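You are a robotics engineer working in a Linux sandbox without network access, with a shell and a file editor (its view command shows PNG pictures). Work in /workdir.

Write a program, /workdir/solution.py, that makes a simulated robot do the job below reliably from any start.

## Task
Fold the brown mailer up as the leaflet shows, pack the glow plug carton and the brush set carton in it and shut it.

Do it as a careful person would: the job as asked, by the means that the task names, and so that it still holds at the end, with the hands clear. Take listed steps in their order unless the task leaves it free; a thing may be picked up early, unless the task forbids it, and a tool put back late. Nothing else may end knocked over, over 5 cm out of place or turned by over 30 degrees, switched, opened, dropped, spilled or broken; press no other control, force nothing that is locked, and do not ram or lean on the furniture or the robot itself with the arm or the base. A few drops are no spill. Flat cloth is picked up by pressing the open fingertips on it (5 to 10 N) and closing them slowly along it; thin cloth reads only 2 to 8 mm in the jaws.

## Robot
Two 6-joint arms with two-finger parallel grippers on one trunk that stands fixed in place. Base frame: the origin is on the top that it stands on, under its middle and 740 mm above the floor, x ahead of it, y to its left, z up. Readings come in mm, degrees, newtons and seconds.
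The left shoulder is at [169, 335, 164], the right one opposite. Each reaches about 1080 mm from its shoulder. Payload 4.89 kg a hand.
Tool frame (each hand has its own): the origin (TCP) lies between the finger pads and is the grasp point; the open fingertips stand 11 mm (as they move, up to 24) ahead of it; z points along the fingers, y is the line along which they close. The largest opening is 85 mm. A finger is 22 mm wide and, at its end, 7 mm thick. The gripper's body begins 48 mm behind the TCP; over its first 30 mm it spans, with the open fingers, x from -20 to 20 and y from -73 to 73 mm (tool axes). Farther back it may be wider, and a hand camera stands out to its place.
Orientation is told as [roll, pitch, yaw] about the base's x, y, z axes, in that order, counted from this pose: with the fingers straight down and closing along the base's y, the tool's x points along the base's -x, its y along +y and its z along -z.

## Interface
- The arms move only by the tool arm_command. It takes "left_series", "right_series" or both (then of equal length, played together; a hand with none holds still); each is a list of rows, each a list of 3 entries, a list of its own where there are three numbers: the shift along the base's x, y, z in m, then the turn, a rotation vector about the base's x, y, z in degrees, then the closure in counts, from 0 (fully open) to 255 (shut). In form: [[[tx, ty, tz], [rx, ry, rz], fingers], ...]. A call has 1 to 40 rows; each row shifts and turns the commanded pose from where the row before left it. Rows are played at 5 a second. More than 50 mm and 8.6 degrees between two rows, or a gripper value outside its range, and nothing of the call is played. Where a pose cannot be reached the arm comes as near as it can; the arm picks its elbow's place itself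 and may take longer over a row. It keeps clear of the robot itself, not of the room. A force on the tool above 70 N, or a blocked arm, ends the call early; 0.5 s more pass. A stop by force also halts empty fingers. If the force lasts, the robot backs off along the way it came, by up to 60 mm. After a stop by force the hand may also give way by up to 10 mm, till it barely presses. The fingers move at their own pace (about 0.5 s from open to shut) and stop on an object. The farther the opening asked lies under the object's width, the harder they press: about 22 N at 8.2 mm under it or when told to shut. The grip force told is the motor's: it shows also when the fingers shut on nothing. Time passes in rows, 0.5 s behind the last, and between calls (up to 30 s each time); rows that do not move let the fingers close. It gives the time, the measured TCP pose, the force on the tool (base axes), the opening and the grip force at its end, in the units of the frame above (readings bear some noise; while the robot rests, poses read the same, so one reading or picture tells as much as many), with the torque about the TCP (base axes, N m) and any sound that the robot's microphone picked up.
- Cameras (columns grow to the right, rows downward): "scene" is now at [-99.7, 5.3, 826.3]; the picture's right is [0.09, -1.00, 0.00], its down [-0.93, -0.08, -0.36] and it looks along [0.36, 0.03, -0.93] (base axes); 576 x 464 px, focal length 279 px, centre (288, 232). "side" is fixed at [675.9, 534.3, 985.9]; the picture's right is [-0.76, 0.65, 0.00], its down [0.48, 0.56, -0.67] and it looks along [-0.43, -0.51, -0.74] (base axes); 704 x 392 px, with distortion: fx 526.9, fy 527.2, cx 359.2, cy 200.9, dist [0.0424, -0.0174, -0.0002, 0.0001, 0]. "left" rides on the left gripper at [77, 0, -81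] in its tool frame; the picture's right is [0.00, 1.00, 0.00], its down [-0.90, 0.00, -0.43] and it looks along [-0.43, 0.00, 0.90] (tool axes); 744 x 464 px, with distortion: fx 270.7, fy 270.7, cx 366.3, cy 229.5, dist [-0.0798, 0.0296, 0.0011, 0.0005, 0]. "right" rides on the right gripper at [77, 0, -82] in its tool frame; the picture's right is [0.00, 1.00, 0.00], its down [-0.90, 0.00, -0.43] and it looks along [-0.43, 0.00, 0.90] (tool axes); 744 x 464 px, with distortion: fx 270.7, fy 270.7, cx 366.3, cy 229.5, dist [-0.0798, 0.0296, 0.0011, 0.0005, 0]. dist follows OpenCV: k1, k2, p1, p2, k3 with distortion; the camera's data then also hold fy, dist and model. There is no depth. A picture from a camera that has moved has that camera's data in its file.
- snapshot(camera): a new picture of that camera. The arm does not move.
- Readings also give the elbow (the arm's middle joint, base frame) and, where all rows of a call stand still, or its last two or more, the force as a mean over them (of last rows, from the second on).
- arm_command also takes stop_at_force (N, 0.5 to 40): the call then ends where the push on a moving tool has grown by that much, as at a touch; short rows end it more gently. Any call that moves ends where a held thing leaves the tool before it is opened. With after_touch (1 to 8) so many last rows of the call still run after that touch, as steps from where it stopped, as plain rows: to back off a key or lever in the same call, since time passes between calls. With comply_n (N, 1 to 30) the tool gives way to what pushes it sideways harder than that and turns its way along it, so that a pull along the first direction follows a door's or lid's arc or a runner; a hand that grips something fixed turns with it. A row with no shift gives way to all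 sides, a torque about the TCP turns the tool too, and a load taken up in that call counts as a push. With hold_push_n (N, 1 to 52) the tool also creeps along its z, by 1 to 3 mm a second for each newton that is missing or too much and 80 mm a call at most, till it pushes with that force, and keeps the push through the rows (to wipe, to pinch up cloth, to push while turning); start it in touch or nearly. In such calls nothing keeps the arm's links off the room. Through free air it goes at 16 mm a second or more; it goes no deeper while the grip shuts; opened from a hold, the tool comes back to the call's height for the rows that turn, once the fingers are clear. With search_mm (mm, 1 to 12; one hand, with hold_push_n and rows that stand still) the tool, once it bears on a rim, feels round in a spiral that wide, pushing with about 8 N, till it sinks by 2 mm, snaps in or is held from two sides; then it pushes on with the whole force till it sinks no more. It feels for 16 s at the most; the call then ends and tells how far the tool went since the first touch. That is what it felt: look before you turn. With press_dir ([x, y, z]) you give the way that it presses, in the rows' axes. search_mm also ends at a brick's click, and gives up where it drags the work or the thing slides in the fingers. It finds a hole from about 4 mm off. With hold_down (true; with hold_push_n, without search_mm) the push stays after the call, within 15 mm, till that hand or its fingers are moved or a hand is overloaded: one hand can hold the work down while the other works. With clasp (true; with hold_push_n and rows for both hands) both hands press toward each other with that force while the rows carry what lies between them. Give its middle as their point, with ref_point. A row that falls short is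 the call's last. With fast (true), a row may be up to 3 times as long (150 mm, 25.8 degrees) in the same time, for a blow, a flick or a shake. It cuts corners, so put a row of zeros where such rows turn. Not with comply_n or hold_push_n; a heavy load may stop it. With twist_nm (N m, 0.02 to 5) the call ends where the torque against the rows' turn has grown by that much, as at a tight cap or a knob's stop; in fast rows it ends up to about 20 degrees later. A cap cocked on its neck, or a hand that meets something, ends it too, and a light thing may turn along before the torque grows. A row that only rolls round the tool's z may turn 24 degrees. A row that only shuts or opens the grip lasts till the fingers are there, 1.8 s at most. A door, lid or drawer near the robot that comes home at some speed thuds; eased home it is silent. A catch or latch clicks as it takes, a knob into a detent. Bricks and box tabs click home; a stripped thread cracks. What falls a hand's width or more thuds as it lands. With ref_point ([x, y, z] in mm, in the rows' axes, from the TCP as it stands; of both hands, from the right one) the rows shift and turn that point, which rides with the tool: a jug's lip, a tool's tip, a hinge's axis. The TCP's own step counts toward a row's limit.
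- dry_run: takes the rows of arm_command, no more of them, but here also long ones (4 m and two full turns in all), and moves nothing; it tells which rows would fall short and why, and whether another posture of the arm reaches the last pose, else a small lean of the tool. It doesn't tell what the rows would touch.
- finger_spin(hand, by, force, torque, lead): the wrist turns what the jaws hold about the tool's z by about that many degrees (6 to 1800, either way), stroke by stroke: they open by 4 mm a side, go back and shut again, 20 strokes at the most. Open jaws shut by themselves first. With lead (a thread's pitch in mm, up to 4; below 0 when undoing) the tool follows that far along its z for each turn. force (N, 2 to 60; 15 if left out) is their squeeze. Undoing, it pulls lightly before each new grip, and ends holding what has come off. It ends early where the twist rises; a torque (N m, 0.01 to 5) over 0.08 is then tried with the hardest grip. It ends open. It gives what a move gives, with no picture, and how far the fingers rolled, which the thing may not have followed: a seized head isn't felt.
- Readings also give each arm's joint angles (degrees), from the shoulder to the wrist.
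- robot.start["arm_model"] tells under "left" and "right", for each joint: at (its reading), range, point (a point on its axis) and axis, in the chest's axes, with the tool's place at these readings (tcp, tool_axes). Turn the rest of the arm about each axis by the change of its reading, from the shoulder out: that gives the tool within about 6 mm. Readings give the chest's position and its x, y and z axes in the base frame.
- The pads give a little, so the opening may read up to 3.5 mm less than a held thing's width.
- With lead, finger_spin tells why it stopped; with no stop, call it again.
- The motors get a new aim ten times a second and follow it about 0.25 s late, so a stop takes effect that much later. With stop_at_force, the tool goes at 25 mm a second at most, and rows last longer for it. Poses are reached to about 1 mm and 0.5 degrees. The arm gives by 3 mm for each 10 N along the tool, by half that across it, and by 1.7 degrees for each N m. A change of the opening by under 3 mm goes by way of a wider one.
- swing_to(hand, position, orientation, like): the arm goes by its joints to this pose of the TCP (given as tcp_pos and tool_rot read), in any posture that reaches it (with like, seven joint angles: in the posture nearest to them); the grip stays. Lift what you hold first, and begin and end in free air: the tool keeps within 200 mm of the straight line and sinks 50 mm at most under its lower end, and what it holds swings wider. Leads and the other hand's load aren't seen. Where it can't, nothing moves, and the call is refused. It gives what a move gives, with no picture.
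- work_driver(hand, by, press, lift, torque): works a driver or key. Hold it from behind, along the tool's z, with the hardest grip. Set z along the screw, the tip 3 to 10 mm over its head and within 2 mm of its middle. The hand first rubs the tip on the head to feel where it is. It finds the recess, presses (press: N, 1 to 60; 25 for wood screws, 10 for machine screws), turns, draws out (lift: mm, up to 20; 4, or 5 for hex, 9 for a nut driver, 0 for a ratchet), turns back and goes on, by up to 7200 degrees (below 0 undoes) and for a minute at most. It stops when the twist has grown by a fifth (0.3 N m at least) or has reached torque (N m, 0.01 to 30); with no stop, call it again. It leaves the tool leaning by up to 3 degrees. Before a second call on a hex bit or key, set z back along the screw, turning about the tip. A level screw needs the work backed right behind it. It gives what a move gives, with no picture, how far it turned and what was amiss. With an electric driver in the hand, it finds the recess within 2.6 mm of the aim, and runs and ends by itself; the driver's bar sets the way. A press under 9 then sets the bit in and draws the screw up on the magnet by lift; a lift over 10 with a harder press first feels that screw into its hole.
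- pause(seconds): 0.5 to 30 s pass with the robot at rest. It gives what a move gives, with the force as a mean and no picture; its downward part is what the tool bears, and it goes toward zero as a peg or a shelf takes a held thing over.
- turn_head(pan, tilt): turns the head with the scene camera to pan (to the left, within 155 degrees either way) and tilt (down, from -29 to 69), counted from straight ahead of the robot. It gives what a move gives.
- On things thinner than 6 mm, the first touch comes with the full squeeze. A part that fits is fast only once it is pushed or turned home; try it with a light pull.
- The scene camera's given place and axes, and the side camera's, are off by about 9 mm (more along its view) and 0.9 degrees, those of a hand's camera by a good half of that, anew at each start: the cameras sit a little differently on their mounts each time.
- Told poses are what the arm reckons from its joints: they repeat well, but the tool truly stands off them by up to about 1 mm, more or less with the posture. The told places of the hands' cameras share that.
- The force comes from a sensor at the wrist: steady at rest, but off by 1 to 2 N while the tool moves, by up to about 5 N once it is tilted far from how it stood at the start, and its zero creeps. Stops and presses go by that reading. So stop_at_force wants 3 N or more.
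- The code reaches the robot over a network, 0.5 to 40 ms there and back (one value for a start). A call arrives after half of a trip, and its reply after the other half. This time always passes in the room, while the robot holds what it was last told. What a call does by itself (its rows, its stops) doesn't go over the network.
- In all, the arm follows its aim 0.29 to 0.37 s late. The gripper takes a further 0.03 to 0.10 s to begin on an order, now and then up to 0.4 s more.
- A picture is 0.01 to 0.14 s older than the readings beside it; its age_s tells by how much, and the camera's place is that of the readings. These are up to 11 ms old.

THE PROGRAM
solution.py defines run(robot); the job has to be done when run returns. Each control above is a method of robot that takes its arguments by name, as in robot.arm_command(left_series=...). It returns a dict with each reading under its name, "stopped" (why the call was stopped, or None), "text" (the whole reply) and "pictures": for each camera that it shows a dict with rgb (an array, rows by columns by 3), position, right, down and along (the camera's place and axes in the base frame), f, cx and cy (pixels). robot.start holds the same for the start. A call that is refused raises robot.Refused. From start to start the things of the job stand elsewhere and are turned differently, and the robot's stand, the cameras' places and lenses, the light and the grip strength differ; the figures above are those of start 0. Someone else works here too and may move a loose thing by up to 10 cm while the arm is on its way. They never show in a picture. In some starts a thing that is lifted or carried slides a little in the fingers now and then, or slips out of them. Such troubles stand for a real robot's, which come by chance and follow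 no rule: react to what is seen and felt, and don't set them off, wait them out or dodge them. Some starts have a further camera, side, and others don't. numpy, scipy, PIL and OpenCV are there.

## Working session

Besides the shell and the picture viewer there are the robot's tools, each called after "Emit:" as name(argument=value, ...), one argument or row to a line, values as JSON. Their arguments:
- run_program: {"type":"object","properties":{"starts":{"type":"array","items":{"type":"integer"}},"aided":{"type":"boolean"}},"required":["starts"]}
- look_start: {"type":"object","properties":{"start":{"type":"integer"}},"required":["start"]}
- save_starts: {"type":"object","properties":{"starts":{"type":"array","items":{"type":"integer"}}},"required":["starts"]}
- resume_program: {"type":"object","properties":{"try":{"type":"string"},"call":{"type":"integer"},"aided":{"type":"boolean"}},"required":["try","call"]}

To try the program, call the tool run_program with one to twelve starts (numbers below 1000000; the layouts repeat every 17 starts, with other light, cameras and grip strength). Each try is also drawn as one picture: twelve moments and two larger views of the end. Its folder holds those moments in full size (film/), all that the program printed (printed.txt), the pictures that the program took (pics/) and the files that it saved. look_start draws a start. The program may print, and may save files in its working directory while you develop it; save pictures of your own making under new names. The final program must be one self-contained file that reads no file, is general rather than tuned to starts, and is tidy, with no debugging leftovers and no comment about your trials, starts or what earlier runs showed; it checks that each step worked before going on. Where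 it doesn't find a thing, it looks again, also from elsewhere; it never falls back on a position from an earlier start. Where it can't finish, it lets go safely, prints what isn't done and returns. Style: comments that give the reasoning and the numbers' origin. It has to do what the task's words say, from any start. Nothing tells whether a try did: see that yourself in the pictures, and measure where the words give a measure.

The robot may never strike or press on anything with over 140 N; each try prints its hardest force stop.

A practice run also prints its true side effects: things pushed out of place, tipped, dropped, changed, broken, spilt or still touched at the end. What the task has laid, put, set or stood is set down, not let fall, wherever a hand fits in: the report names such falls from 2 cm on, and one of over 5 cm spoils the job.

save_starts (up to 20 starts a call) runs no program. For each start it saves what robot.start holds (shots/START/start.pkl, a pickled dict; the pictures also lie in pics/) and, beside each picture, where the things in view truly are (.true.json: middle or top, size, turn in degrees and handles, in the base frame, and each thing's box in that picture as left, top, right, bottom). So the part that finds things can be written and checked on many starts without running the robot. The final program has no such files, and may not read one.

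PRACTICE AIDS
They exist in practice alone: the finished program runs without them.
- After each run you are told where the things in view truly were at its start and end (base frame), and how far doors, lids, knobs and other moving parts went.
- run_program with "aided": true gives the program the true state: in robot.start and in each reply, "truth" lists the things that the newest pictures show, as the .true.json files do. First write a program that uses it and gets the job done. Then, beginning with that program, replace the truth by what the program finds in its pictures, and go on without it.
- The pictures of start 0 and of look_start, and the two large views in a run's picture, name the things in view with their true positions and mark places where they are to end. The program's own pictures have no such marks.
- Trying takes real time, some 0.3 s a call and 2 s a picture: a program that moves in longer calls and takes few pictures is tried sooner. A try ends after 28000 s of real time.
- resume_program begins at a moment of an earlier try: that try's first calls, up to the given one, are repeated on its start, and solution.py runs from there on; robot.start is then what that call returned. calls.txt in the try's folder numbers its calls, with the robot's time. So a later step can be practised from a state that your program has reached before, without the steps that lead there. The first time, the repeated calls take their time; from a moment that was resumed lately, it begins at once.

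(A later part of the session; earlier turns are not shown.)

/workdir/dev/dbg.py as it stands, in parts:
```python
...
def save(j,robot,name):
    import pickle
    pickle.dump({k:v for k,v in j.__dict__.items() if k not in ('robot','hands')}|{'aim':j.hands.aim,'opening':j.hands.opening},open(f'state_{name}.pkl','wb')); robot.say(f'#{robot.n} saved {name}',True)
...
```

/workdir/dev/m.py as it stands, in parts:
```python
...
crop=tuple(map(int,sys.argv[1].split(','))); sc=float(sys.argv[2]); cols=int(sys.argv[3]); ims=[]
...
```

```bash
cd /workdir; cat src/d_see.py; cat dev/dbg.py
```

```text
# ---------------------------------------------------------------- pictures

def colour_masks(rgb):
    """Hues as measured: mat 170-188, card 30-35, yellow carton 38-46, blue carton 215-219."""
    hsv = cv2.cvtColor(cv2.GaussianBlur(rgb, (0, 0), 0.8).astype(np.float32) / 255, cv2.COLOR_RGB2HSV)
    hue, saturation, value = np.moveaxis(hsv, 2, 0)
    return {'mat': (abs(hue - 177) < 22) & (saturation > 0.14),
            'card': (abs(hue - 31) < 14) & (saturation > 0.24) & (saturation < 0.57),
            'white': (saturation < 0.2) & (value > 1.15 * np.median(value)),
            'yellow': (abs(hue - 44) < 12) & (saturation > 0.57),
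            'blue': (abs(hue - 220) < 12) & (saturation > 0.42)}


class View:
    """A picture with its camera, its colours and the pixels that the robot itself hides."""

    def __init__(self, name, picture, links, error=np.zeros(6)):
        """error: the shift and turn by which the camera truly sits off its told place."""
        self.name, self.error, rgb = name, error, np.ascontiguousarray(picture['rgb'], np.uint8)
        self.position, self.shape = vec(*picture['position']), rgb.shape[:2]
        self.axes = np.array([picture[k] for k in ('right', 'down', 'along')], float).T
        self.focal = vec(picture['f'], picture.get('fy', picture['f']))
        self.centre, self.dist = vec(picture['cx'], picture['cy']), picture.get('dist', np.zeros(5))
        self.picture, self.links, self.rgb = picture, links, rgb
        masks = self.masks = colour_masks(rgb)
        # Red minus blue falls sharply at the card's edge, and hardly at a shadow's.
        self.warmth = cv2.GaussianBlur(rgb[..., 0].astype(np.float32) - rgb[..., 2], (0, 0), 0.7)
        hidden = np.zeros(self.shape, np.uint8)
        for first, last, radius in zip(*links):
            balls = np.linspace(first, last, 30)
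            for ball in balls[norm(balls - self.position) > radius + 25]:
                pixels, ahead = self.project(ball + (radius + 8) * BALL, clip=True)
                if ahead.any():
                    cv2.fillConvexPoly(hidden, cv2.convexHull(pixels[ahead].astype(np.int32)), 1)
        clear = masks['clear'] = hidden == 0
        # For or against a thing being in a pixel. Beyond the mat, brown may as well be the floor.
        mat, table = ndimage.binary_erosion(masks['mat'] & clear), np.zeros(self.shape, np.float32)
        wide = cv2.findNonZero(ndimage.binary_opening(mat, iterations=2).astype(np.uint8))
        if wide is not None:
            cv2.fillConvexPoly(table, cv2.convexHull(wide), 1)
        self.evidence = {'card': masks['card'] * clear * table - mat}
        for colour in ('yellow', 'blue'):
            printed = np.select([masks[colour], masks['mat'] | masks['card']], [1, -1], 0.3) * clear
            self.evidence[colour] = cv2.GaussianBlur(printed.astype(np.float32), (0, 0), 1)

    def project(self, points, clip=False):
        """Pixels of these points, and which are in the picture."""
        local = ((points - self.position) @ self.axes - self.error[:3]) @ turn(self.error[3:])
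        ahead = local[..., 2] > 5
        flat = local[..., :2] / np.maximum(local[..., 2:], 5)
        x, y, rr = flat[..., 0], flat[..., 1], np.minimum(dot(flat, flat), 3.5)
        k1, k2, p1, p2, k3 = self.dist
        flat = flat * (1 + rr * (k1 + rr * (k2 + rr * k3)))[..., None]
        flat += np.stack([2 * p1 * x * y + p2 * (rr + 2 * x * x), p1 * (rr + 2 * y * y) + 2 * p2 * x * y], -1)
        pixels = self.centre + self.focal * flat - 0.5
        size = vec(*self.shape[::-1])
        return pixels, ahead if clip else ahead & ((pixels > 2) & (pixels < size - 3)).all(-1)

    def under(self, image, points):
        """The image's values where these points show; 0 for those outside it."""
        pixels, inside = self.project(points)
        return sample(image, pixels) * inside

    def shows(self, points, colour):
        return self.under(self.masks[colour] & self.masks['clear'], points)


def sample(image, pixels):
    return image[tuple(np.clip(pixels[..., i] + 0.5, 0, image.shape[1 - i] - 1).astype(int) for i in (1, 0))]


BALL = np.array([cosd(up) * heading(a) + sind(up) * UP for up in range(-75, 90, 30) for a in range(0, 360, 30)])


# ---------------------------------------------------------------- fitting the mailer's model to pictures
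# A state is the mailer's place, then its fold angles, then each camera's error.

FOLDS = list(PANELS)[1:]
CAMERAS = ('scene', *HANDS)
RIMS = [rim_points(panel.outline, 7) for panel in PANELS.values()]
OWNER = np.concatenate([[i] * len(rim[0]) for i, rim in enumerate(RIMS)])
RIM, OUTWARD = (np.vstack(part) for part in zip(*RIMS))
# For each rim point: on the card's two faces, and 1 mm farther along the rim.
RIM_MARKS = np.stack([RIM, RIM + CARD * UP, RIM + np.cross(UP, OUTWARD)])


def rim_marks(place, folds):
    rotation, shift = (np.array(part)[OWNER] for part in zip(*placed(folds).values()))
    return Frame(*place).world(np.einsum('nij,...nj->...ni', rotation, RIM_MARKS) + shift)


def face_points(folds):
    """Points spread evenly over the card, in the mailer's frame."""
    grid = [(x, y) for x in steps(-112, 275, 18) for y in steps(-218, 218, 18)]
    return np.array([rotation @ vec(*point, CARD) + shift for name, (rotation, shift) in placed(folds).items() for point in grid
                     if cv2.pointPolygonTest(np.float32(PANELS[name].outline), point, False) > 0])


def silhouette(view, marks):
    mask = np.zeros(view.shape, np.uint8)
    pixels = np.clip(view.project(marks[:2])[0] * 8, -2e4, 2e4).astype(np.int32)
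    for i in range(len(PANELS)):
        cv2.fillConvexPoly(mask, cv2.convexHull(pixels[:, OWNER == i].reshape(-1, 2)), 1, shift=3)
    return mask


def support(views, place, folds):
    """The card-coloured area within the model's outline, less all other area there (square cm)."""
    marks = rim_marks(place, folds)
    if marks[0, :, 2].min() < -8:
        return -np.inf
    return sum(view.evidence['card'][silhouette(view, marks) > 0].sum() * (norm(marks[0].mean(0) - view.position) / view.focal[0]) ** 2
               for view in views) / 100


def searched(views, colour, points, place, reach, swing, spacings):
    """The place within reach and swing of the given one that puts most of the points on the colour,
    and the mean evidence for it."""
    for spacing in spacings:
        shifts = steps(-reach, reach, spacing)
        tried = [place + np.array(list(itertools.product(shifts, shifts, [a]))) for a in steps(-swing, swing, spacing / 2)]
        scores = np.array([sum(view.under(view.evidence[colour], carried(places, points)).mean(1) for view in views) for places in tried])
        place, reach, swing = np.vstack(tried)[scores.argmax()], spacing, spacing
    return place, scores.max()


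def mailer_near(views, place, folds, reach, swing):
    return searched(views, 'card', face_points(folds), place, reach, swing, (np.clip(reach / 10, 8, 18), 4))[0]


def carton_in(views, carton, table):
    """The carton's place, or None. Of the patches of its colour on the table, the one that best fills
    its outline and does not reach beyond it."""
    size, found = vec(*carton.size), []
    rim, outward = rim_points(carton_corners(carton)[:, :2], 12)
    hull = np.vstack([rim - outward, rim - outward + size * UP, rim / 2 + size * UP])
    for patch in blobs(np.any([view.shows(PLAN + size * UP, carton.colour) for view in views], 0) & table, 500)[:4]:
        place, score = searched(views, carton.colour, hull, PLAN[patch].mean(0), 42, 90, (14, 5, 1.5))
        filling, beyond = (max(view.shows(carried(place[None], points), carton.colour).mean() for view in views)
                           for points in (0.7 * rim + size * UP, rim + 30 * outward))
        if filling > 0.25 and beyond < 0.25 and score > 0.25:
            found.append((score, place))
    return max(found, key=lambda one: one[0])[1] if found else None


def edges(view, marks, reach):
    """For the rim points on the model's outline, the card's edge within reach (pixels) in the picture:
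    each point's face and number, its outward normal, and how far out the edge is on that normal."""
    pixels, inside = view.project(marks)
    along = pixels[2] - pixels[0]
    normal = along[:, ::-1] * (1, -1) / np.maximum(norm(along), 1e-6)[:, None]
    mask, distance = silhouette(view, marks), norm(marks[0] - view.position)
    normal *= np.where(sample(mask, pixels[0] + 4 * normal), -1, 1)[:, None]
    face = (dot(pixels[1] - pixels[0], normal) > 0).astype(int)
    start = pixels[face, np.arange(len(face))]
    free = ~sample(mask, start + vec(1.6, 3, 5)[:, None, None] * normal).any(0)
    index = np.flatnonzero(free & inside[0] & (norm(along) > 0.2 * view.focal[0] / distance))
    start, normal = start[index], normal[index]
    offsets = steps(-reach - 1, reach + 1, 0.25)
    lines = start[:, None] + offsets[:, None] * normal[:, None]
    profile = ndimage.map_coordinates(view.warmth, np.moveaxis(lines, 2, 0)[::-1], order=1, mode='nearest')
    fall = profile[:, :-8] - profile[:, 8:]
    best = np.argmax(fall, 1)
    found = start + offsets[4 + best, None] * normal
    inner, outer = found - 3 * normal, found + 3 * normal
    good = (fall.max(1) > 14) & (abs(offsets[4 + best]) < reach)
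    good &= sample(view.masks['card'], inner) & sample(view.masks['mat'], outer)
    return face[index][good], index[good], normal[good], dot(found, normal)[good]


def fitted(views, state, given, spread):
    """Gauss-Newton on the outline's edges; spread is how far each figure may be off the given one.
    Returns the state and the number of edge points that it explains."""
    def marks(state):
        for view in views:
            view.error = state[-18:].reshape(3, 6)[CAMERAS.index(view.name)]
        return rim_marks(state[:3], dict(zip(FOLDS, state[3:])))

    def misses(state):
        points = marks(state)
        return np.concatenate([dot(view.project(points[face, index])[0], normal) - out
                               for view, (face, index, normal, out) in zip(views, found)])
    free = np.eye(len(state))[spread > 0]
    for reach in (10, 7, 5, 4, 3, 3):
        points = marks(state)
        found = [edges(view, points, reach) for view in views]
        for _ in range(2):
            miss = misses(state)
            slopes = np.array([(misses(state + 0.05 * unit) - miss) / 0.05 for unit in free])
            weighted, prior = slopes / (1 + (4 * miss / reach) ** 2), (free @ spread) ** -2.0
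            inverse = np.linalg.inv(weighted @ slopes.T + np.diag(prior))
            state = state - inverse @ (weighted @ miss + prior * (free @ (state - given))) @ free
    return state, int((abs(misses(state)) < 1).sum())


def blank_in(views, table):
    """Roughly where the flat blank lies; a part of it may be under an arm."""
    card = np.any([view.under(view.evidence['card'], PLAN) > 0 for view in views], 0) & table
    patches = blobs(ndimage.binary_opening(card, iterations=2), 8000)
    if not patches:
        raise Trouble('the mailer was not found')
    return mailer_near(views, PLAN[patches[0]].mean(0), {}, 170, 180)


def calibrated(views, place):
    """The flat blank's place and the cameras' errors, whose spreads are those that the robot's data name.
    Each camera starts from the shift that it shows on its own."""
    flat, errors = np.zeros(len(FOLDS)), []
    for name in CAMERAS:
        own = [view for view in views if view.name == name][-1:]
        errors += [(place - mailer_near(own, place, {}, 48, 4)) * (1, 1, 0) @ own[0].axes, np.zeros(3)]
    spread = np.concatenate([(30, 30, 10), flat, (5, 5, 12, 0.5, 0.5, 0.5), (3, 3, 8, 0.3, 0.3, 0.3) * 2])
    state, given = np.concatenate([place, flat, *errors]), np.concatenate([place, flat, np.zeros(18)])
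    for _ in range(2):
        state, edge_count = fitted(views, state, given, spread)
    if edge_count < 500:
        raise Trouble("the blank's outline was not found")
    calibrated.n = edge_count
    return state[:3], state[-18:]


def refolded(views, place, folds):
    """Try each crease at other angles. It takes a clear gain to leave the angle that is expected."""
    for name in FOLDS:
        angles = np.array([folds[name], *range(-30, 131, 10)])
        scores = np.array([support(views, place, {**folds, name: a}) for a in angles])
        folds = {**folds, name: angles[np.argmax(scores - 6 * (angles != angles[0]) - abs(angles - angles[0]) / 10)]}
    return folds


def mailer_in(views, place, folds, errors):
    """The mailer's place and folds, starting from the expected ones; None if no outline fits.
    Somebody may have moved it by 100 mm, or a slide gone wrong, so the search widens twice."""
    spread = np.concatenate([(10, 10, 5), np.full(len(FOLDS), 4), np.zeros(18)])
    for reach, swing in ((16, 6), (130, 45), (300, 180)):
        found = mailer_near(views, place, folds, reach, swing), folds
        for _ in range(2):
            state = np.concatenate([found[0], list(found[1].values()), errors])
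            state, edge_count = fitted(views, state, state, spread)
            found = state[:3], refolded(views, state[:3], dict(zip(FOLDS, state[3:].round())))
        marks = rim_marks(*found)
        covered = np.concatenate([view.evidence['card'][silhouette(view, marks) > 0] for view in views])
        mailer_in.stats = edge_count, (covered < 0).sum() / max(1, (covered > 0).sum())
        if edge_count > 60 and (covered < 0).sum() < 0.025 * (covered > 0).sum():
            return found


# ---------------------------------------------------------------- the table and what stands on it

CELL = 5
CORNER = vec(-500, -850, 0)
PLAN = CORNER + CELL * np.moveaxis(np.indices((270, 340, 1)), 0, -1)[:, :, 0]


def seen(views, colour):
    return np.any([view.shows(PLAN, colour) for view in views], 0)


def filled(points):
    """The convex hull of these points, on the plan."""
    mask = np.zeros(PLAN.shape[:2], np.uint8)
    cells = np.round((points - CORNER)[:, 1::-1] / CELL).astype(np.int32)
    return cv2.fillConvexPoly(mask, cv2.convexHull(cells), 1) > 0


def blobs(mask, least):
    """The patches of a plan mask that are larger than `least` square millimetres, largest first."""
    labels, count = ndimage.label(mask)
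    sizes = np.bincount(labels.ravel())
    return [labels == i for i in sorted(range(1, count + 1), key=lambda i: -sizes[i]) if sizes[i] * CELL ** 2 > least]


def grown(mask, by):
    return ndimage.distance_transform_edt(~mask) * CELL <= by


def lookup(field, points):
    cells = np.round((points - CORNER) / CELL).astype(int)
    return field[tuple(np.clip(cells[..., i], 0, n - 1) for i, n in enumerate(field.shape))]


class Room:
    """Where the table ends and how far everything else is from any point above it."""

    def __init__(self, views):
        self.mat = ndimage.binary_opening(seen(views, 'mat'), iterations=2)
        near = [patch for patch in blobs(self.mat, 8000) if norm(PLAN[patch]).min() < 600]
        if not near:
            raise Trouble('the table was not found')
        table = filled(PLAN[np.any(near, 0)])
        self.inside = CELL * (ndimage.distance_transform_edt(table) - ndimage.distance_transform_edt(~table))
        self.height = self.flat = self.free = None

    def furnish(self, views, covered):
        """covered: the part of the plan that the mailer and the cartons cover."""
        self.height = np.zeros(covered.shape)
        strange = seen(views, 'clear') & ~seen(views, 'mat') & ~grown(covered, 15) & (self.inside > 25)
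        # The leaflet leans back from its foot by 36 degrees; the other things count as 110 mm high.
        sheets = blobs(ndimage.binary_opening(strange & seen(views, 'white')), 3000)
        if sheets:
            pieces = [sheet for sheet in sheets if norm(PLAN[sheet].mean(0) - PLAN[sheets[0]].mean(0)) < 380]
            leaflet = filled(PLAN[np.any(pieces, 0)])
            self.height = np.minimum(ndimage.distance_transform_edt(leaflet) * CELL * 1.38, 270)
            strange &= ~grown(leaflet, 25)
        for patch in blobs(ndimage.binary_opening(strange, iterations=3), 1500):
            self.height[patch] = 110
        self.arrange([])

    def arrange(self, footprints, blank=None):
        """Work the distances out anew, with cartons and the flat blank on these parts of the plan."""
        height = np.max([self.height] + [25 * footprint for footprint in footprints], 0)
        solid = height[..., None] > CELL * np.arange(66)
        taken = height > 0 if blank is None else (height > 0) | blank
        self.flat = CELL * ndimage.distance_transform_edt(~taken) - CELL / 2
        self.free = CELL * ndimage.distance_transform_edt(~solid).astype(np.float32) - CELL / 2
"""development harness: loads src/*.py into one namespace and adds logging / truth"""
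import glob,re,time
for _f in sorted(glob.glob('/workdir/src/*.py')): exec(compile(open(_f).read(),_f,'exec'))
np.set_printoptions(precision=1,suppress=True,linewidth=200)
TN={'front wall':'front','back wall':'back','lid':'lid','tuck flap':'tuck'}
for _n,_s in (('left',1),('right',-1)):
    for _a,_b in (('front ear','front ear'),('back ear','back ear'),('lid wing','wing'),('outer wall','outer'),('wall top','top'),('inner wall','inner')): TN[_n+' '+_a]=(_b,_s)
def short(n): return n if isinstance(n,str) else ''.join(w[0] for w in n[0].split())+'+-'[n[1]<0]
def extra(text): return ' | '.join(l for l in text.split('\n') if not l.startswith(('time','left_','right_','chest','head pan','left joint','right joint','truth','stops so')))[:170]
class Spy:
    def __init__(s,robot):
        s.robot=robot; s.start=robot.start; s.Refused=robot.Refused; s.n=0; s.log=open('log.txt','w'); s.truth={}; s.f=Frame(0,0,0); s.folds={}; s.take(robot.start); s.show=False; s.hands=None
    def take(s,r):
        s.new={}
        for t in r.get('truth',[]) or []:
            n=t['name'].replace('brown mailer ',''); s.truth[n]=t
            if n in TN: s.folds[TN[n]]=s.new[TN[n]]=t['now']
            if n=='brown mailer': s.f=Frame(*t['centre'][:2],t['yaw']+90); s.new['pose']=t
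    def say(s,line,show=False):
        print(line,file=s.log,flush=True)
        if show or s.show: __import__('builtins').print(line[:200])
    def arm_command(s,**kw):
        r=s.robot.arm_command(**kw); s.n+=1; ex=extra(r['text']).replace('; the commanded pose is now the measured one','')
        for h in HANDS:
            if h+'_series' in kw:
                H=Hands.__new__(Hands); H.reading=r; H.opening={h:0}; F=s.f.side(1)
                s.say(f"#{s.n} {r['time']:.0f}s {h[0]}{len(kw[h+'_series'])} tip{F.local(H.fingertips(h))} F{H.force(h)@F.axes} w{H.width(h)} oF{H.force(OTHER[h])@F.axes} el{r[h+'_joint angles'][3]:.0f} j7 {r[h+'_joint angles'][6]:.0f} {ex}",bool(ex) and 'left the tool' not in ex and 'as much as was asked' not in ex)
        return r
    def snapshot(s,camera):
        r=s.robot.snapshot(camera=camera); s.n+=1; s.take(r); t=s.new.pop('pose',None)
        s.say(f"#{s.n} {camera} "+' '.join(f'{short(k)}={v:.0f}' for k,v in s.new.items() if abs(v)>1.5)+(f" at{t['centre']} {t['yaw']+90:.0f} tilt{t['tilt']}" if t else ''),s.loud)
        return r
    loud=False; busy=False
    def keep(s,views,folds,frame,found,stats):
        import pickle
        cart={k:(*t['centre'],t['yaw']) for k,t in s.truth.items() if 'carton' in k and 'goal' not in k}
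        pickle.dump(dict(views=[(v.name,v.picture,v.links) for v in views],errors=[v.error for v in views],folds=dict(s.folds),place=s.f.place,belief=(dict(folds),frame.place),cartons=cart,found=found),open(f'look{s.n:03d}.pkl','wb'))
        if not found: return s.say(f'#{s.n} LOST {stats}',True)
        p,fo=found
        if not s.truth: s.f=Frame(*p)
        s.say(f"#{s.n} look "+' '.join(f"{short(k)}={v:.0f}"+(f"/{s.folds[k]:.0f}" if abs(s.folds.get(k,v)-v)>3 else '') for k,v in fo.items() if abs(v)>6 or abs(s.folds.get(k,0))>6)+f' at{p.round()} err{s.f.local(p*(1,1,0))[:2]} {wrap(p[2]-s.f.angle):.1f}',s.chatty)
    chatty=False
    def __getattr__(s,name):
        def call(**kw):
            r=getattr(s.robot,name)(**kw); s.n+=1; s.say(f"#{s.n} {name} "+(r["text"][-150:] if "would fall" in r["text"] else "ok") if name=="dry_run" else f"#{s.n} {name} {kw}"); return r
        return call

def quiet(robot):
    import builtins
    globals()['print']=lambda *a,**k: builtins.print(*a,**k) if 'file' in k or robot.busy else robot.say(' '.join(map(str,a)),str(a[0]).startswith(('mishap','TROUBLE')))

def rows_of(last,path):
    rows=[]
    for pose in path:
        change = tool_axes(pose.cam, pose.lean) @ tool_axes(last.cam, last.lean).T
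        rows.append([((pose.tcp - last.tcp) / 1000).tolist(), Rotation.from_matrix(change).as_rotvec(degrees=True).tolist(), int(round(255 * (1 - pose.w / 85.2)))])
        last=pose
    return rows

def save(j,robot,name):
    import pickle
    pickle.dump({k:v for k,v in j.__dict__.items() if k not in ('robot','hands')}|{'aim':j.hands.aim,'opening':j.hands.opening},open(f'state_{name}.pkl','wb')); robot.say(f'#{robot.n} saved {name}',True)
def restore(j,path):
    import pickle
    d=pickle.load(open(path,'rb')); j.hands.aim=d.pop('aim'); j.hands.opening=d.pop('opening'); j.__dict__.update(d)
```

```bash
cd /workdir; cat src/e_plan.py; cat dev/clr.py dev/m.py dev/tail.sh
```

```text
# ---------------------------------------------------------------- planning where to work
# The arms' common reach is small, so the mailer is slid to a fit place for each step. A place is
# rated by its least margin in mm; a joint's degrees count as about what the tool moves for them.

Step = namedtuple('Step', 'needs folds sides', defaults=((1, -1),))
Way = namedtuple('Way', 'margin hand s option')
Grasp = namedtuple('Grasp', 'hand idle cam lean')
HOPELESS, ENOUGH, AMPLE = -15, 8, 25
GRID_STEP, GRID_CORNER, GRID_SHAPE = vec(18, 18, 10), vec(0, -252, -180), (22, 29, 36)
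NODES = np.indices(GRID_SHAPE).reshape(3, -1).T
PLACES = GRID_CORNER + GRID_STEP * NODES
# A degree's turn moves the blank's rim by about 3 mm.
EFFORT = vec(1, 1, 3)


def mirrored(folds, s):
    return {(name[0], s * name[1]) if isinstance(name, tuple) else name: a for name, a in folds.items()}


def spread_out(points, count):
    """So many of the points, as far apart as may be."""
    chosen = list(points[:1])
    while 0 < len(chosen) < count:
        chosen.append(points[norm(points[:, None] - np.array(chosen)).min(1).argmax()])
    return np.array(chosen).reshape(-1, 3)


def some(links, rows, columns=slice(None)):
    return links[0][rows, columns], links[1][rows, columns], links[2][columns]


def between(one, other, count):
    """Places on the straight way from one to the other, turning the short way round."""
    change = other - one
    return one + np.linspace(0, 1, count)[:, None] * vec(*change[:2], wrap(change[2]))


def effort(one, other):
    change = other - one
    change[..., 2] = wrap(change[..., 2])
    return norm(change * EFFORT)


def aloofness(spots):
    """How far outside the stretch of table on which the mailer is slid and turned."""
    return abs(spots[..., 1]) - 380


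def shoved(f, spot, shift):
    """Where a push at a spot takes the flat blank: friction acts about its centre of area, at a mean 130 mm."""
    place = f.place
    for _ in range(10):
        at, centre = carried(place[None], [spot * vec(1, f.s, 0), (65, 0, 0)])[0]
        spin = np.degrees(np.cross(at - centre, shift / 10)[2] / (130 ** 2 + dot(at - centre, at - centre)))
        place = at + shift / 10 + turn(spin * UP) @ (place * vec(1, 1, 0) - at) + (place[2] + spin) * UP
    return place


class Planner:
    def __init__(self, room):
        self.room, self.shapes, self.barred = room, {}, []

    def choices(self, step):
        """Hand, side and option for a step, without those that were lately tried in vain."""
        ways = [(hand, s, option) for option in OPTIONS[step.needs] for s in step.sides for hand in HANDS]
        return [way for way in ways if (step.needs, *way) not in self.barred] or ways

    def shape(self, folds):
        """The mailer's points, and a few of those that stand up: what lies flat passes under the robot."""
        key = str(sorted(folds.items(), key=str))
        if key not in self.shapes:
            points = card_points(folds)
            self.shapes[key] = points, spread_out(points[points[:, 2] > 12], 22)
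        return self.shapes[key]

    def arm_margin(self, hand, pose, places=HERE):
        """The joints' limits are 159 (elbow, where the arm meets itself) and 175 (roll)."""
        arm = posture(hand, pose, places)
        margin = np.min([5 * (156 - arm.elbow), 2 * (arm.elbow - 15), 3 * (170 - abs(arm.roll))], 0)
        live = margin > HOPELESS
        first, last, radii = some(arm.links, live, slice(5, None))
        clear = np.minimum(lookup(self.room.free, first), lookup(self.room.free, last)) - radii
        tips = carried(places[live], [withdrawn(pose, -tip_length(pose.w)).tcp])[:, 0]
        margin[live] = np.min([margin[live], clear.min(1), lookup(self.room.free, tips) - 12,
                               gap(some(arm.links, live, slice(4, None)), MAST, 8),
                               gap(some(arm.links, live, slice(7, None)), some(arm.links, live, slice(3)), 20)], 0)
        return margin, arm.links

    def margins(self, needs, folds, hand, s, option, places):
        f = Frame(0, 0, 0, s)
        hold, work = needs(f, mirrored(folds, s), *option)
        base = np.pad(PANELS['base'].outline, ((0, 0), (0, 1)))
        margin = lookup(self.room.inside, carried(places, base)).min(1) + 5
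        if hold is None:
            other = posture(OTHER[hand], rest_pose(OTHER[hand]), 0 * places).links
        else:
            other = posture(OTHER[hand], hold, places).links
            margin = np.minimum(margin, lookup(self.room.inside, carried(places, [hold.tcp])[:, 0]) - 25)
            live = margin > HOPELESS
            margin[live] = np.minimum(margin[live], self.free_margin(OTHER[hand], [hold, withdrawn(hold, 100)], None, places[live]))
        for pose, shape in work:
            live = np.flatnonzero(margin > HOPELESS)
            own, links = self.arm_margin(hand, pose, places[live])
            margin[live] = np.minimum(margin[live], own)
            links, live = some(links, own > HOPELESS), live[own > HOPELESS]
            if not len(live):
                break
            points, high = (carried(places[live], f.world(p)) for p in self.shape(shape))
            found = [margin[live], gap(links, some(other, live), GUARDS), lookup(self.room.free, points).min(1) + 5]
            if high.shape[1]:
                for thing in (MAST, some(links, slice(None), slice(7)), some(other, live, slice(7))):
                    found.append(ball_gap(high, thing))
            margin[live] = np.min(found, 0)
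        return np.clip(margin, HOPELESS, AMPLE)

    def ways(self, step, f):
        """The ways to do a step with the mailer where it is, best first."""
        return sorted((Way(self.margins(step.needs, step.folds, *way, f.place[None])[0], *way) for way in self.choices(step)),
                      key=lambda way: -way.margin)

    def best_margins(self, step, places):
        best = np.full(len(places), float(HOPELESS))
        for way in self.choices(step):
            lacking = best < AMPLE
            if lacking.any():
                best[lacking] = np.maximum(best[lacking], self.margins(step.needs, step.folds, *way, places[lacking]))
        return best

    def costs_from(self, place, margin):
        """The cost of sliding from the place to each node of the grid, dear where the margin is small."""
        toll = np.where(margin > HOPELESS / 2, 1 + (np.maximum(0, 12 - margin) / 3) ** 2, np.inf)
        near = np.argsort(effort(place, PLACES))[:8]
        links = [(np.full(8, len(PLACES)), near, (effort(place, PLACES[near]) + 1) * np.minimum(toll[near], 200))]
        for step in np.indices((3, 3, 3)).reshape(3, -1).T - 1:
            if step.any():
                to = np.ravel_multi_index((NODES + step).T, GRID_SHAPE, mode=('clip', 'clip', 'wrap'))
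                at = np.flatnonzero(np.isfinite(toll[to]) & ((NODES[to] - NODES)[:, :2] == step[:2]).all(1))
                links.append((at, to[at], norm(step * GRID_STEP * EFFORT) * toll[to[at]]))
        at, to, cost = (np.concatenate(part) for part in zip(*links))
        costs, before = dijkstra(sparse.csr_matrix((cost, (at, to)), (len(PLACES) + 1,) * 2),
                                 indices=len(PLACES), return_predecessors=True)
        return costs[:-1], before

    def slide(self, handle, step, then, f):
        """How to take hold of the mailer and through which places to slide it for a step; None if
        that gains nothing. Places near the middle, and those that suit the next step too, come first."""
        best, found = self.ways(step, f)[0].margin - 22, None
        rated = np.full(len(PLACES), np.nan)
        for grip in [way for way in self.ways(Step(handle, step.folds), f) if way.margin > -3][:5]:
            if best > AMPLE - 10:
                break
            costs, before = self.costs_from(f.place, self.margins(handle, step.folds, *grip[1:], PLACES))
            loss = costs / 100 + np.maximum(0, abs(PLACES[:, 1]) - 110) / 15 + max(0, ENOUGH - grip.margin)
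            for batch in np.array_split(np.argsort(loss), 40):
                batch = batch[AMPLE - loss[batch] > best]
                if not len(batch):
                    break
                new = batch[np.isnan(rated[batch])]
                rated[new] = self.best_margins(step, PLACES[new])
                rated[new[rated[new] < 3]] = -np.inf
                if then:
                    new = new[rated[new] - loss[new] > best]
                    rated[new] -= np.maximum(0, 15 - self.best_margins(then, PLACES[new])) / 3
                node = batch[np.argmax(rated[batch] - loss[batch])]
                if rated[node] - loss[node] > best:
                    best, path = rated[node] - loss[node], [node]
                    while before[path[0]] < len(PLACES):
                        path.insert(0, before[path[0]])
                    found = grip, [f.place, *PLACES[path]]
        return found and (found[0], self.straightened(handle, step.folds, *found))

    def straightened(self, handle, folds, grip, places):
        """Leave out the places that a straight slide passes just as safely."""
        margin = self.margins(handle, folds, *grip[1:], np.array(places))
        kept = [0]
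        while kept[-1] < len(places) - 1:
            i = kept[-1]
            kept.append(next((k for k in range(len(places) - 1, i + 1, -1)
                              if self.margins(handle, folds, *grip[1:], between(places[i], places[k], 25)).min()
                              >= min(12, margin[i:k + 1].min()) - 1), i + 1))
        return [places[i] for i in kept]

    def push(self, f, steps_wanted):
        """The shove of the flat blank after which one of these steps is best done: hand and poses."""
        pushes = []
        for s, nook, turned, length in itertools.product((1, -1), NOOKS, (-35, 0, 35), (25, 50, 80, 120)):
            g = f.side(s)
            after = shoved(g, vec(*nook[0], 0), length * g.axes @ heading(nook[1] + turned))
            ways = [(hand, push_way(g, nook, nook[1] + turned, length, cam)) for hand in HANDS for cam in (0, 180)]
            reach = [self.free_margin(hand, way[1::2])[0] for hand, way in ways]
            # On its way the blank must come no nearer to anything than it is.
            clear = lookup(self.room.free, carried(between(f.place, after, 6), self.shape({})[0])).min(1)
            if max(reach) > 3 and clear.min() >= min(clear[0] - 3, 10):
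                pushes.append((after, length, ways[int(np.argmax(reach))]))
        if pushes:
            places, lengths, ways = zip(*pushes)
            # A shove ends some 10 mm and 5 degrees off what is foreseen, so its neighbours count too.
            misses = vec(10, 10, 5) * np.vstack([HERE, np.eye(3), -np.eye(3)])
            around = (np.array(places)[:, None] + misses).reshape(-1, 3)
            score = np.max([self.best_margins(step, around) for step in steps_wanted], 0)
            return ways[int(np.argmax(score.reshape(len(places), -1).mean(1) - np.array(lengths) / 30))]

    def free_margin(self, hand, poses, other=None, places=HERE):
        """For these poses, carried to each of the places, with the other hand at the given pose or at rest."""
        other = posture(OTHER[hand], other or rest_pose(OTHER[hand])).links
        margin = np.full(len(places), float(AMPLE))
        for pose in poses:
            live = np.flatnonzero(margin > HOPELESS)
            own, links = self.arm_margin(hand, pose, places[live])
            margin[live] = np.minimum(margin[live], own)
            live = live[own > HOPELESS]
            margin[live] = np.minimum(margin[live], gap(some(links, own > HOPELESS), other, GUARDS))
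        return margin

    def grasps(self, carton, places):
        """For a carton at each of the places, the ways to pick it up and what each is worth."""
        ways, worth = [], []
        for hand, cam, lean in itertools.product(HANDS, (0, 180), (0, 15, -15, 30, -30)):
            grasp = carton_grasp(Frame(0, 0, 0), carton, cam, lean)
            for i, idle in enumerate(idle_poses(OTHER[hand])):
                margin = self.free_margin(hand, [grasp, raised(grasp, 45)], idle, places)
                ways.append(Grasp(hand, idle, cam, lean))
                worth.append(np.where(margin > 0, 10 + np.minimum(margin, 15) - abs(lean) / 6 - i, margin))
        return ways, np.array(worth)

    def parking(self, carton, grasp):
        """A free spot outside the folding's stretch, on the hand's own side if may be; or None."""
        room = self.room
        free = room.mat & (room.inside > 55) & (room.flat > 90)
        spots = PLAN[::4, ::4][free[::4, ::4]]
        spots = spots[(spots[:, 0] > 100) & (aloofness(spots) > 0) & (norm(abs(spots) - vec(60, 420, 0)) > 200)]
        spots = np.vstack([spots + turned * UP for turned in range(0, 360, 20)])
        held = carton_grasp(Frame(0, 0, 0), carton, grasp.cam, grasp.lean)
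        margin = self.free_margin(grasp.hand, [held, raised(held, 45)], None, spots)
        roll = abs(posture(grasp.hand, held, spots).roll)
        score = 4 * margin - roll / 5 - norm(spots[:, :2] - vec(300, SIGN[grasp.hand] * 480)) / 6
        return spots[np.argmax(np.where(margin > 5, score, -np.inf))] if (margin > 5).any() else None

    def nudges(self, carton, place):
        """The shoves that bring a carton from beside an arm's foot to where it can be picked up, best first."""
        f = Frame(*place)
        shoves = list(itertools.product((0, 90, 180, 270), (40, 70, 100)))
        after = np.array([place + length * heading(f.angle + way) for way, length in shoves])
        outward = f.local(f.origin + heading(atand(place[1] - 420 * np.sign(place[1]), place[0] - 60)))[:2]
        found = []
        for (way, length), there, worth in zip(shoves, after, self.grasps(carton, after)[1].max(0)):
            passed = carried(between(place, there, 5), carton_corners(carton))
            clear = lookup(self.room.flat, passed).min(1)
            if clear.min() < min(clear[0] - 3, 10) or lookup(self.room.inside, there) < 45:
                continue
            for hand, cam, lean in itertools.product(HANDS, (90, -90, 0, 180), (0, 20, 35)):
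                poses = carton_shove(f, carton, way, length, way + cam, lean * outward)
                for i, idle in enumerate(idle_poses(OTHER[hand])):
                    margin = self.free_margin(hand, poses[:3], idle)[0]
                    if margin > -8:
                        found.append((worth + min(margin, 10) - length / 20 - i / 2 - 2 * (cam % 180 == 0), hand, idle, poses))
        return [nudge[1:] for nudge in sorted(found, key=lambda nudge: -nudge[0])]

    def load_margin(self, hand, poses, other, card):
        """For a carton in the hand, taken as three balls in a row."""
        balls = np.array([pose.tcp + tool_axes(pose.cam, pose.lean) @ vec(x, 0, 15) for pose in poses for x in (-40, 0, 40)])
        things = MAST, posture(OTHER[hand], other).links, some(posture(hand, poses[0]).links, slice(None), slice(1))
        return min(lookup(self.room.free, balls).min(), norm(balls[:, None] - card).min(initial=np.inf),
                   *(ball_gap(balls[None], thing)[0] for thing in things)) - 26

    def routes(self, hand, start, goal, other, card, heights, laden):
        """Up, across and down: first the ways that keep clear of the robot, the room and the card's points."""
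        def over(pose, height):
            least, top = min(5, self.free_margin(hand, [pose], other)[0] - 3), 0
            for rise in steps(0, max(0, height - pose.tcp[2]), 40)[1:]:
                if self.free_margin(hand, [raised(pose, rise)], other)[0] < least:
                    break
                top = rise
            return raised(pose, top)
        tight = []
        for via, height in itertools.product((None, (330, 0), (400, SIGN[hand] * 280), (220, 0), (480, 0)), heights):
            way = [over(start, height), over(goal, height)]
            if via:
                way.insert(1, blend(*(unwound(hand, pose) for pose in way), 0.5)._replace(tcp=vec(*via, height)))
            poses = sampled(hand, way, 45, 20)[:-1]
            margin = self.free_margin(hand, poses, other)[0]
            if len(card) and poses:
                margin = min(margin, *(ball_gap(card[None], posture(hand, pose).links)[0] for pose in poses))
            if laden and poses:
                margin = min(margin, self.load_margin(hand, poses, other, card))
            if margin >= 5:
                yield [*way, goal]
            elif margin > HOPELESS:
                tight.append((margin, [*way, goal]))
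        yield from (way for _, way in sorted(tight, key=lambda route: -route[0]))
"""clearance of the gripper's point cloud from the panels"""
import sys; sys.path.insert(0,'/workdir/dev')
from dbg import *
from geo import cloud
def pdist(P,n,T):
    R,t=T[n]; q=(P-t)@R; out=np.array(PANELS[n].outline,float); e=np.roll(out,-1,0)-out
    d=q[:,None,:2]-out; k=np.clip((d*e).sum(-1)/(e*e).sum(-1),0,1); de=np.linalg.norm(d-k[...,None]*e,axis=-1).min(1)
    cr=d[...,0]*e[:,1]-d[...,1]*e[:,0]; de[(cr>0).all(1)|(cr<0).all(1)]=0
    return np.hypot(de,q[:,2]-1.5).min()-1.5
def wcloud(p): R=tool_axes(p.cam,p.lean); return {k:p.tcp+v@R.T for k,v in cloud(p.w).items()}
def clear(p,folds,lim=8,skip=()):
    T=placed(folds); out=[]
    for k,P in wcloud(p).items():
        if P[:,2].min()<lim and k!='pad': out.append((round(P[:,2].min()),k+'-table'))
        for n in PANELS:
            if n in skip: continue
            d=pdist(P,n,T)
            if d<lim: out.append((round(d),k+'-'+short(n)))
    return ' '.join(f'{b}:{a}' for a,b in sorted(out))
def between(p,q):
    from scipy.spatial import cKDTree
    return round(cKDTree(np.vstack(list(wcloud(p).values()))).query(np.vstack(list(wcloud(q).values())))[0].min())
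F0=Frame(0,0,0)
"""montage of pictures: m.py out crop(x0,y0,x1,y1) scale cols files..."""
import sys,numpy as np
from PIL import Image,ImageDraw
crop=tuple(map(int,sys.argv[1].split(','))); sc=float(sys.argv[2]); cols=int(sys.argv[3]); ims=[]
for f in sys.argv[4:]:
    im=Image.open(f).convert('RGB').crop(crop); im=im.resize((int(im.width*sc),int(im.height*sc)),Image.LANCZOS); ImageDraw.Draw(im).text((3,3),f.split('/')[-1],fill=(255,255,0)); ims.append(np.array(im))
while len(ims)%cols: ims.append(ims[0]*0)
Image.fromarray(np.vstack([np.hstack(ims[i:i+cols]) for i in range(0,len(ims),cols)])).save('/workdir/pics/t.png')
#!/bin/bash
# usage: tail.sh run start lines
tail -n ${3:-20} /workdir/runs/$1_start$2/log.txt | cut -c1-220
```

```bash
cd /workdir; ls runs/077_start0 runs/077_start0/pics runs/075_start0/pics | head -80; cat runs/077_start0/printed.txt | cut -c1-200; cat dev/geo.py | head -40
```

```text
runs/075_start0/pics:
285_right.json
285_right.png
297_scene.json
297_scene.png
304_scene.json
304_scene.png
307_scene.json
307_scene.png
314_scene.json
314_scene.png
317_scene.json
317_scene.png
327_scene.json
327_scene.png
334_scene.json
334_scene.png
335_left.json
335_left.png
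336_right.json
336_right.png
345_scene.json
345_scene.png
346_left.json
346_left.png
347_right.json
347_right.png
358_scene.json
358_scene.png
365_scene.json
365_scene.png
368_scene.json
368_scene.png
375_scene.json
375_scene.png
378_scene.json
378_scene.png
388_scene.json
388_scene.png
395_scene.json
395_scene.png
396_left.json
396_left.png
397_right.json
397_right.png
400_scene.json
400_scene.png
401_right.json
401_right.png
413_scene.json
413_scene.png
421_scene.json
421_scene.png
422_left.json
422_left.png
423_right.json
423_right.png
427_left.json
427_left.png
430_scene.json
430_scene.png
431_left.json
431_left.png
432_right.json
432_right.png
436_left.json
436_left.png
439_scene.json
439_scene.png
440_left.json
440_left.png
441_right.json
441_right.png
445_left.json
445_left.png
454_scene.json
454_scene.png
457_left.json
457_left.png
460_scene.json
start b=85.5 l=-23.9 t=63.4 f=90.4 F[-0.1  0.3 -1.7] tip[ 198.  -129.6  318.7]
pushed b=91.2 l=50.5 t=54.9 f=90.4 F[ 2.5 -0.1  0.8] tip[-10.3   2.6 121.1]
released b=91.2 l=20.9 t=54.9 f=90.4 F[-0.   0.8 -0.7] tip[ 83.8   1.4 200.7]
tuck(26.9, 74.9) b=91.2 l=25.8 t=74.0 f=90.4 F[-0.1  0.3  1.3] tip[-43.1 -21.9 156. ]
tuck(42, 95) b=91.2 l=41.2 t=97.9 f=90.4 F[-1.9  0.2  2.3] tip[-54.7 -21.5 114.7]
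tuck(50, 105) b=91.2 l=48.4 t=109.5 f=90.4 F[-2.6 -0.6  1.9] tip[-54.3 -21.8  94.7]
tuck(58, 106) b=91.2 l=47.6 t=113.6 f=90.4 F[-1.6  0.3  1.6] tip[-55.6 -21.9  79.1]
tuck(64, 105) b=91.1 l=21.3 t=65.2 f=90.4 F[-0.2  1.2  1.1] tip[-57.2 -21.5  67.9]
tuck(68, 103) b=91.1 l=21.3 t=65.2 f=90.0 F[ 1.6  2.  12.5] tip[-58.4 -21.5  65.5]
free b=91.1 l=21.3 t=65.2 f=88.6 F[-0.2  0.4 -0.1] tip[-72.8 -22.1 135.3]
#32 saved in
press70 b=90.0 l=14.7 t=107.2 f=88.6 F[-0.6  1.8  0.9] tip[-39.5   2.8 102.1]
press78 b=89.9 l=20.6 t=111.8 f=88.6 F[-1.4 -0.1  1.7] tip[-43.5   3.2  90.5]
press84 b=89.9 l=24.3 t=116.0 f=88.6 F[-0.9  1.4  2.1] tip[-45.1   3.6  81. ]
press88 b=89.9 l=24.1 t=117.4 f=88.6 F[-1.7  0.4  1.5] tip[-46.3   3.3  74.3]
press91 b=89.9 l=24.1 t=118.8 f=88.6 F[-0.6 -0.7  1.3] tip[-46.4   3.5  69.9]
press94 b=89.9 l=24.1 t=120.3 f=88.6 F[-1.4  2.2  1.3] tip[-46.5   3.4  64.7]
drag b=89.9 l=23.8 t=114.6 f=88.6 F[0.4 0.4 1.4] tip[-52.1   3.5  64.2]
up b=89.9 l=13.5 t=86.4 f=88.6 F[-0.7  0.1  0.3] tip[-52.3   3.4 104.1]
import sys; sys.path.insert(0,'/workdir/dev')
from lib import *
# name: parent, hinge point, direction in which the panel lies from it, outline
def panels():
    P={'base':(None,None,None,[(-54,-90.5),(54,-90.5),(54,90.5),(-54,90.5)]),
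       'FW':('base',(-54,0),180,[(-54,-87),(-54,87),(-119,87),(-119,-87)]),
       'BW':('base',(54,0),0,[(54,-87),(54,87),(119,87),(119,-87)]),
       'L':('BW',(119,0),0,[(119,-80),(119,80),(224,80),(224,-80)]),
       'TF':('L',(224,0),0,[(224,-74.5),(224,74.5),(270,74.5),(282,60),(282,-60),(270,-74.5)])}
    for n,s in (('L',1),('R',-1)):
        m=lambda pts,sx=1:[(sx*x,s*y) for x,y in pts]
        ear=[(57.5,87),(116.5,87),(115,113),(101,137.5),(57.5,137.5)]
        P[n+'FE']=('FW',(0,s*87),s*90,m(ear,-1)); P[n+'BE']=('BW',(0,s*87),s*90,m(ear))
        P[n+'LW']=('L',(0,s*80),s*90,m([(122,80),(125,95),(136,114),(165,135),(198,135),(217,80)]))
        P[n+'OW']=('base',(0,s*90.5),s*90,m([(-55.5,90.5),(55.5,90.5),(55.5,155.5),(-55.5,155.5)]))
        P[n+'WT']=(n+'OW',(0,s*155.5),s*90,m([(-55.5,155.5),(55.5,155.5),(51.5,162),(-51.5,162)]))
        P[n+'IW']=(n+'WT',(0,s*162),s*90,m([(-51.5,162),(51.5,162),(49,226),(-49,226)]))
    return P
PAN=panels()
def fk(ang):
    T={}
    for n,(par,hp,az,out) in PAN.items():
        if par is None: T[n]=(np.eye(3),np.zeros(3)); continue
        R=rot(np.cross(heading(az),Z),ang.get(n,0)); h=A(*hp,1.5); Rp,tp=T[par]
        T[n]=(Rp@R,Rp@(h-R@h)+tp)
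    return T
def boxpts(x,y,z,step=5):
    g=[np.linspace(a,b,max(2,int(abs(b-a)/step)+2)) for a,b in (x,y,z)]
    P=np.stack(np.meshgrid(*g),-1).reshape(-1,3)
    on=np.zeros(len(P),bool)
    for i in range(3): on|=(P[:,i]==g[i][0])|(P[:,i]==g[i][-1])
    return P[on]
def bar(a,b,hx,r):
    out=[]
    for t in np.linspace(0,1,12):
        c=np.array(a)*(1-t)+np.array(b)*t
        for k in range(8): out+=[(x,c[0]+r*cosd(45*k),c[1]+r*sind(45*k)) for x in np.linspace(-hx,hx,5)]
    return np.array(out)
_c={}
def cloud(w):
```

View /workdir/start0/pics/000_scene.png

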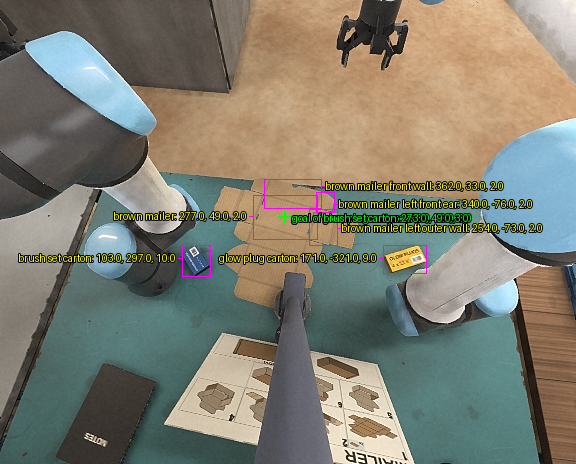

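```bash
cd /workdir; ls -t pics | head -40; ls pics | grep -i leaf; ls runs/077_start0; sed -n 40,80p dev/geo.py
```

```text
t.png
plans.png
wing.png
m0.png
m1.png
calls.txt
film
film.png
log.txt
pics
printed.txt
solution.py
state_in.pkl
def cloud(w):
    w=round(w)
    if w in _c: return _c[w]
    t=tipd(w); h=w/2; parts={}
    side=lambda P: np.vstack([P,P*A(1,-1,1)])
    parts['pad']=side(boxpts((-11,11),(h,h+7),(t-37.5,t),4))
    kn=(62+h/4,-62)
    parts['link']=side(np.vstack([bar((h+10,t-30),(h+25,t-51),13,6),bar((h+7,t-51),(13,-78),19.5,6),bar((h+25,t-51),(kn[0]-6,kn[1]),13,6),bar((kn[0]-6,kn[1]),(31,-84),13,6)]))
    ring=np.array([(43*cosd(a),43*sind(a),z) for a in range(0,360,12) for z in np.arange(-290,-79,8)])
    parts['body']=np.vstack([boxpts((-20,20),(-30,30),(-80,-48),7),ring])
    parts['cam']=boxpts((45,97),(-21,21),(-112,-72),7)
    _c[w]=parts; return parts
def dist(P,n,T):
    R,t=T[n]; q=(P-t)@R; out=np.array(PAN[n][3],float); e=np.roll(out,-1,0)-out
    d=q[:,None,:2]-out; k=np.clip((d*e).sum(-1)/(e*e).sum(-1),0,1); de=np.linalg.norm(d-k[...,None]*e,axis=-1).min(1)
    cr=d[...,0]*e[:,1]-d[...,1]*e[:,0]; de[(cr>0).all(1)|(cr<0).all(1)]=0
    return np.hypot(de,q[:,2]-1.5).min()-1.5
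def world(p): R=tool(p.cam,p.lean); return {k:p.tcp+v@R.T for k,v in cloud(p.w).items()}
def clear(p,ang,skip=(),lim=10):
    T=fk(ang); out=[]
    for k,P in world(p).items():
        if P[:,2].min()<lim and k!='pad': out.append((round(P[:,2].min()),k+'-table'))
        for n in PAN:
            if k+'-'+n in skip or n in skip or (k=='pad' and ang.get(n,0)==0 and n in('base','LOW','ROW','LWT','RWT','LIW','RIW')): continue
            d=dist(P,n,T)
            if d<lim: out.append((round(d),k+'-'+n))
    return sorted(out)
def between(p,q):
    from scipy.spatial import cKDTree
    return round(cKDTree(np.vstack(list(world(p).values()))).query(np.vstack(list(world(q).values())))[0].min())
F0=Frame(0,0,0)
```

```bash
cd /workdir; python3 - <<'E'
from PIL import Image
im=Image.open('start0/pics/000_scene.png').crop((150,320,430,464)).rotate(180).resize((1120,576),Image.LANCZOS); im.save('pics/t.png')
E
python3 dev/m.py 0,0,576,464 1 1 runs/077_start0/pics/$(ls runs/077_start0/pics | grep scene.png | head -1) ; ls runs/077_start0/pics | head -50; python3 - <<'E'
from PIL import Image
im=Image.open('/workdir/start0/pics/000_scene.png').crop((150,320,430,464)).rotate(180).resize((1120,576),Image.LANCZOS); im.save('/workdir/pics/t2.png')
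E
ls shots | head; ls shots/*/pics | grep side | head
```

```text
496_right.json
496_right.png
497_scene.json
497_scene.png
500_scene.json
500_scene.png
501_right.json
501_right.png
511_scene.json
511_scene.png
513_scene.json
513_scene.png
516_scene.json
516_scene.png
518_scene.json
518_scene.png
520_scene.json
520_scene.png
522_scene.json
522_scene.png
524_scene.json
524_scene.png
526_scene.json
526_scene.png
528_scene.json
528_scene.png
531_scene.json
531_scene.png
533_scene.json
533_scene.png
535_scene.json
535_scene.png
537_scene.json
537_scene.png
539_scene.json
539_scene.png
541_scene.json
541_scene.png
543_scene.json
543_scene.png
545_scene.json
545_scene.png
0
1
10
11
12
13
14
15
16
2
000_side.json
000_side.png
000_side.true.json
000_side.json
000_side.png
000_side.true.json
000_side.json
000_side.png
000_side.true.json
000_side.json
```

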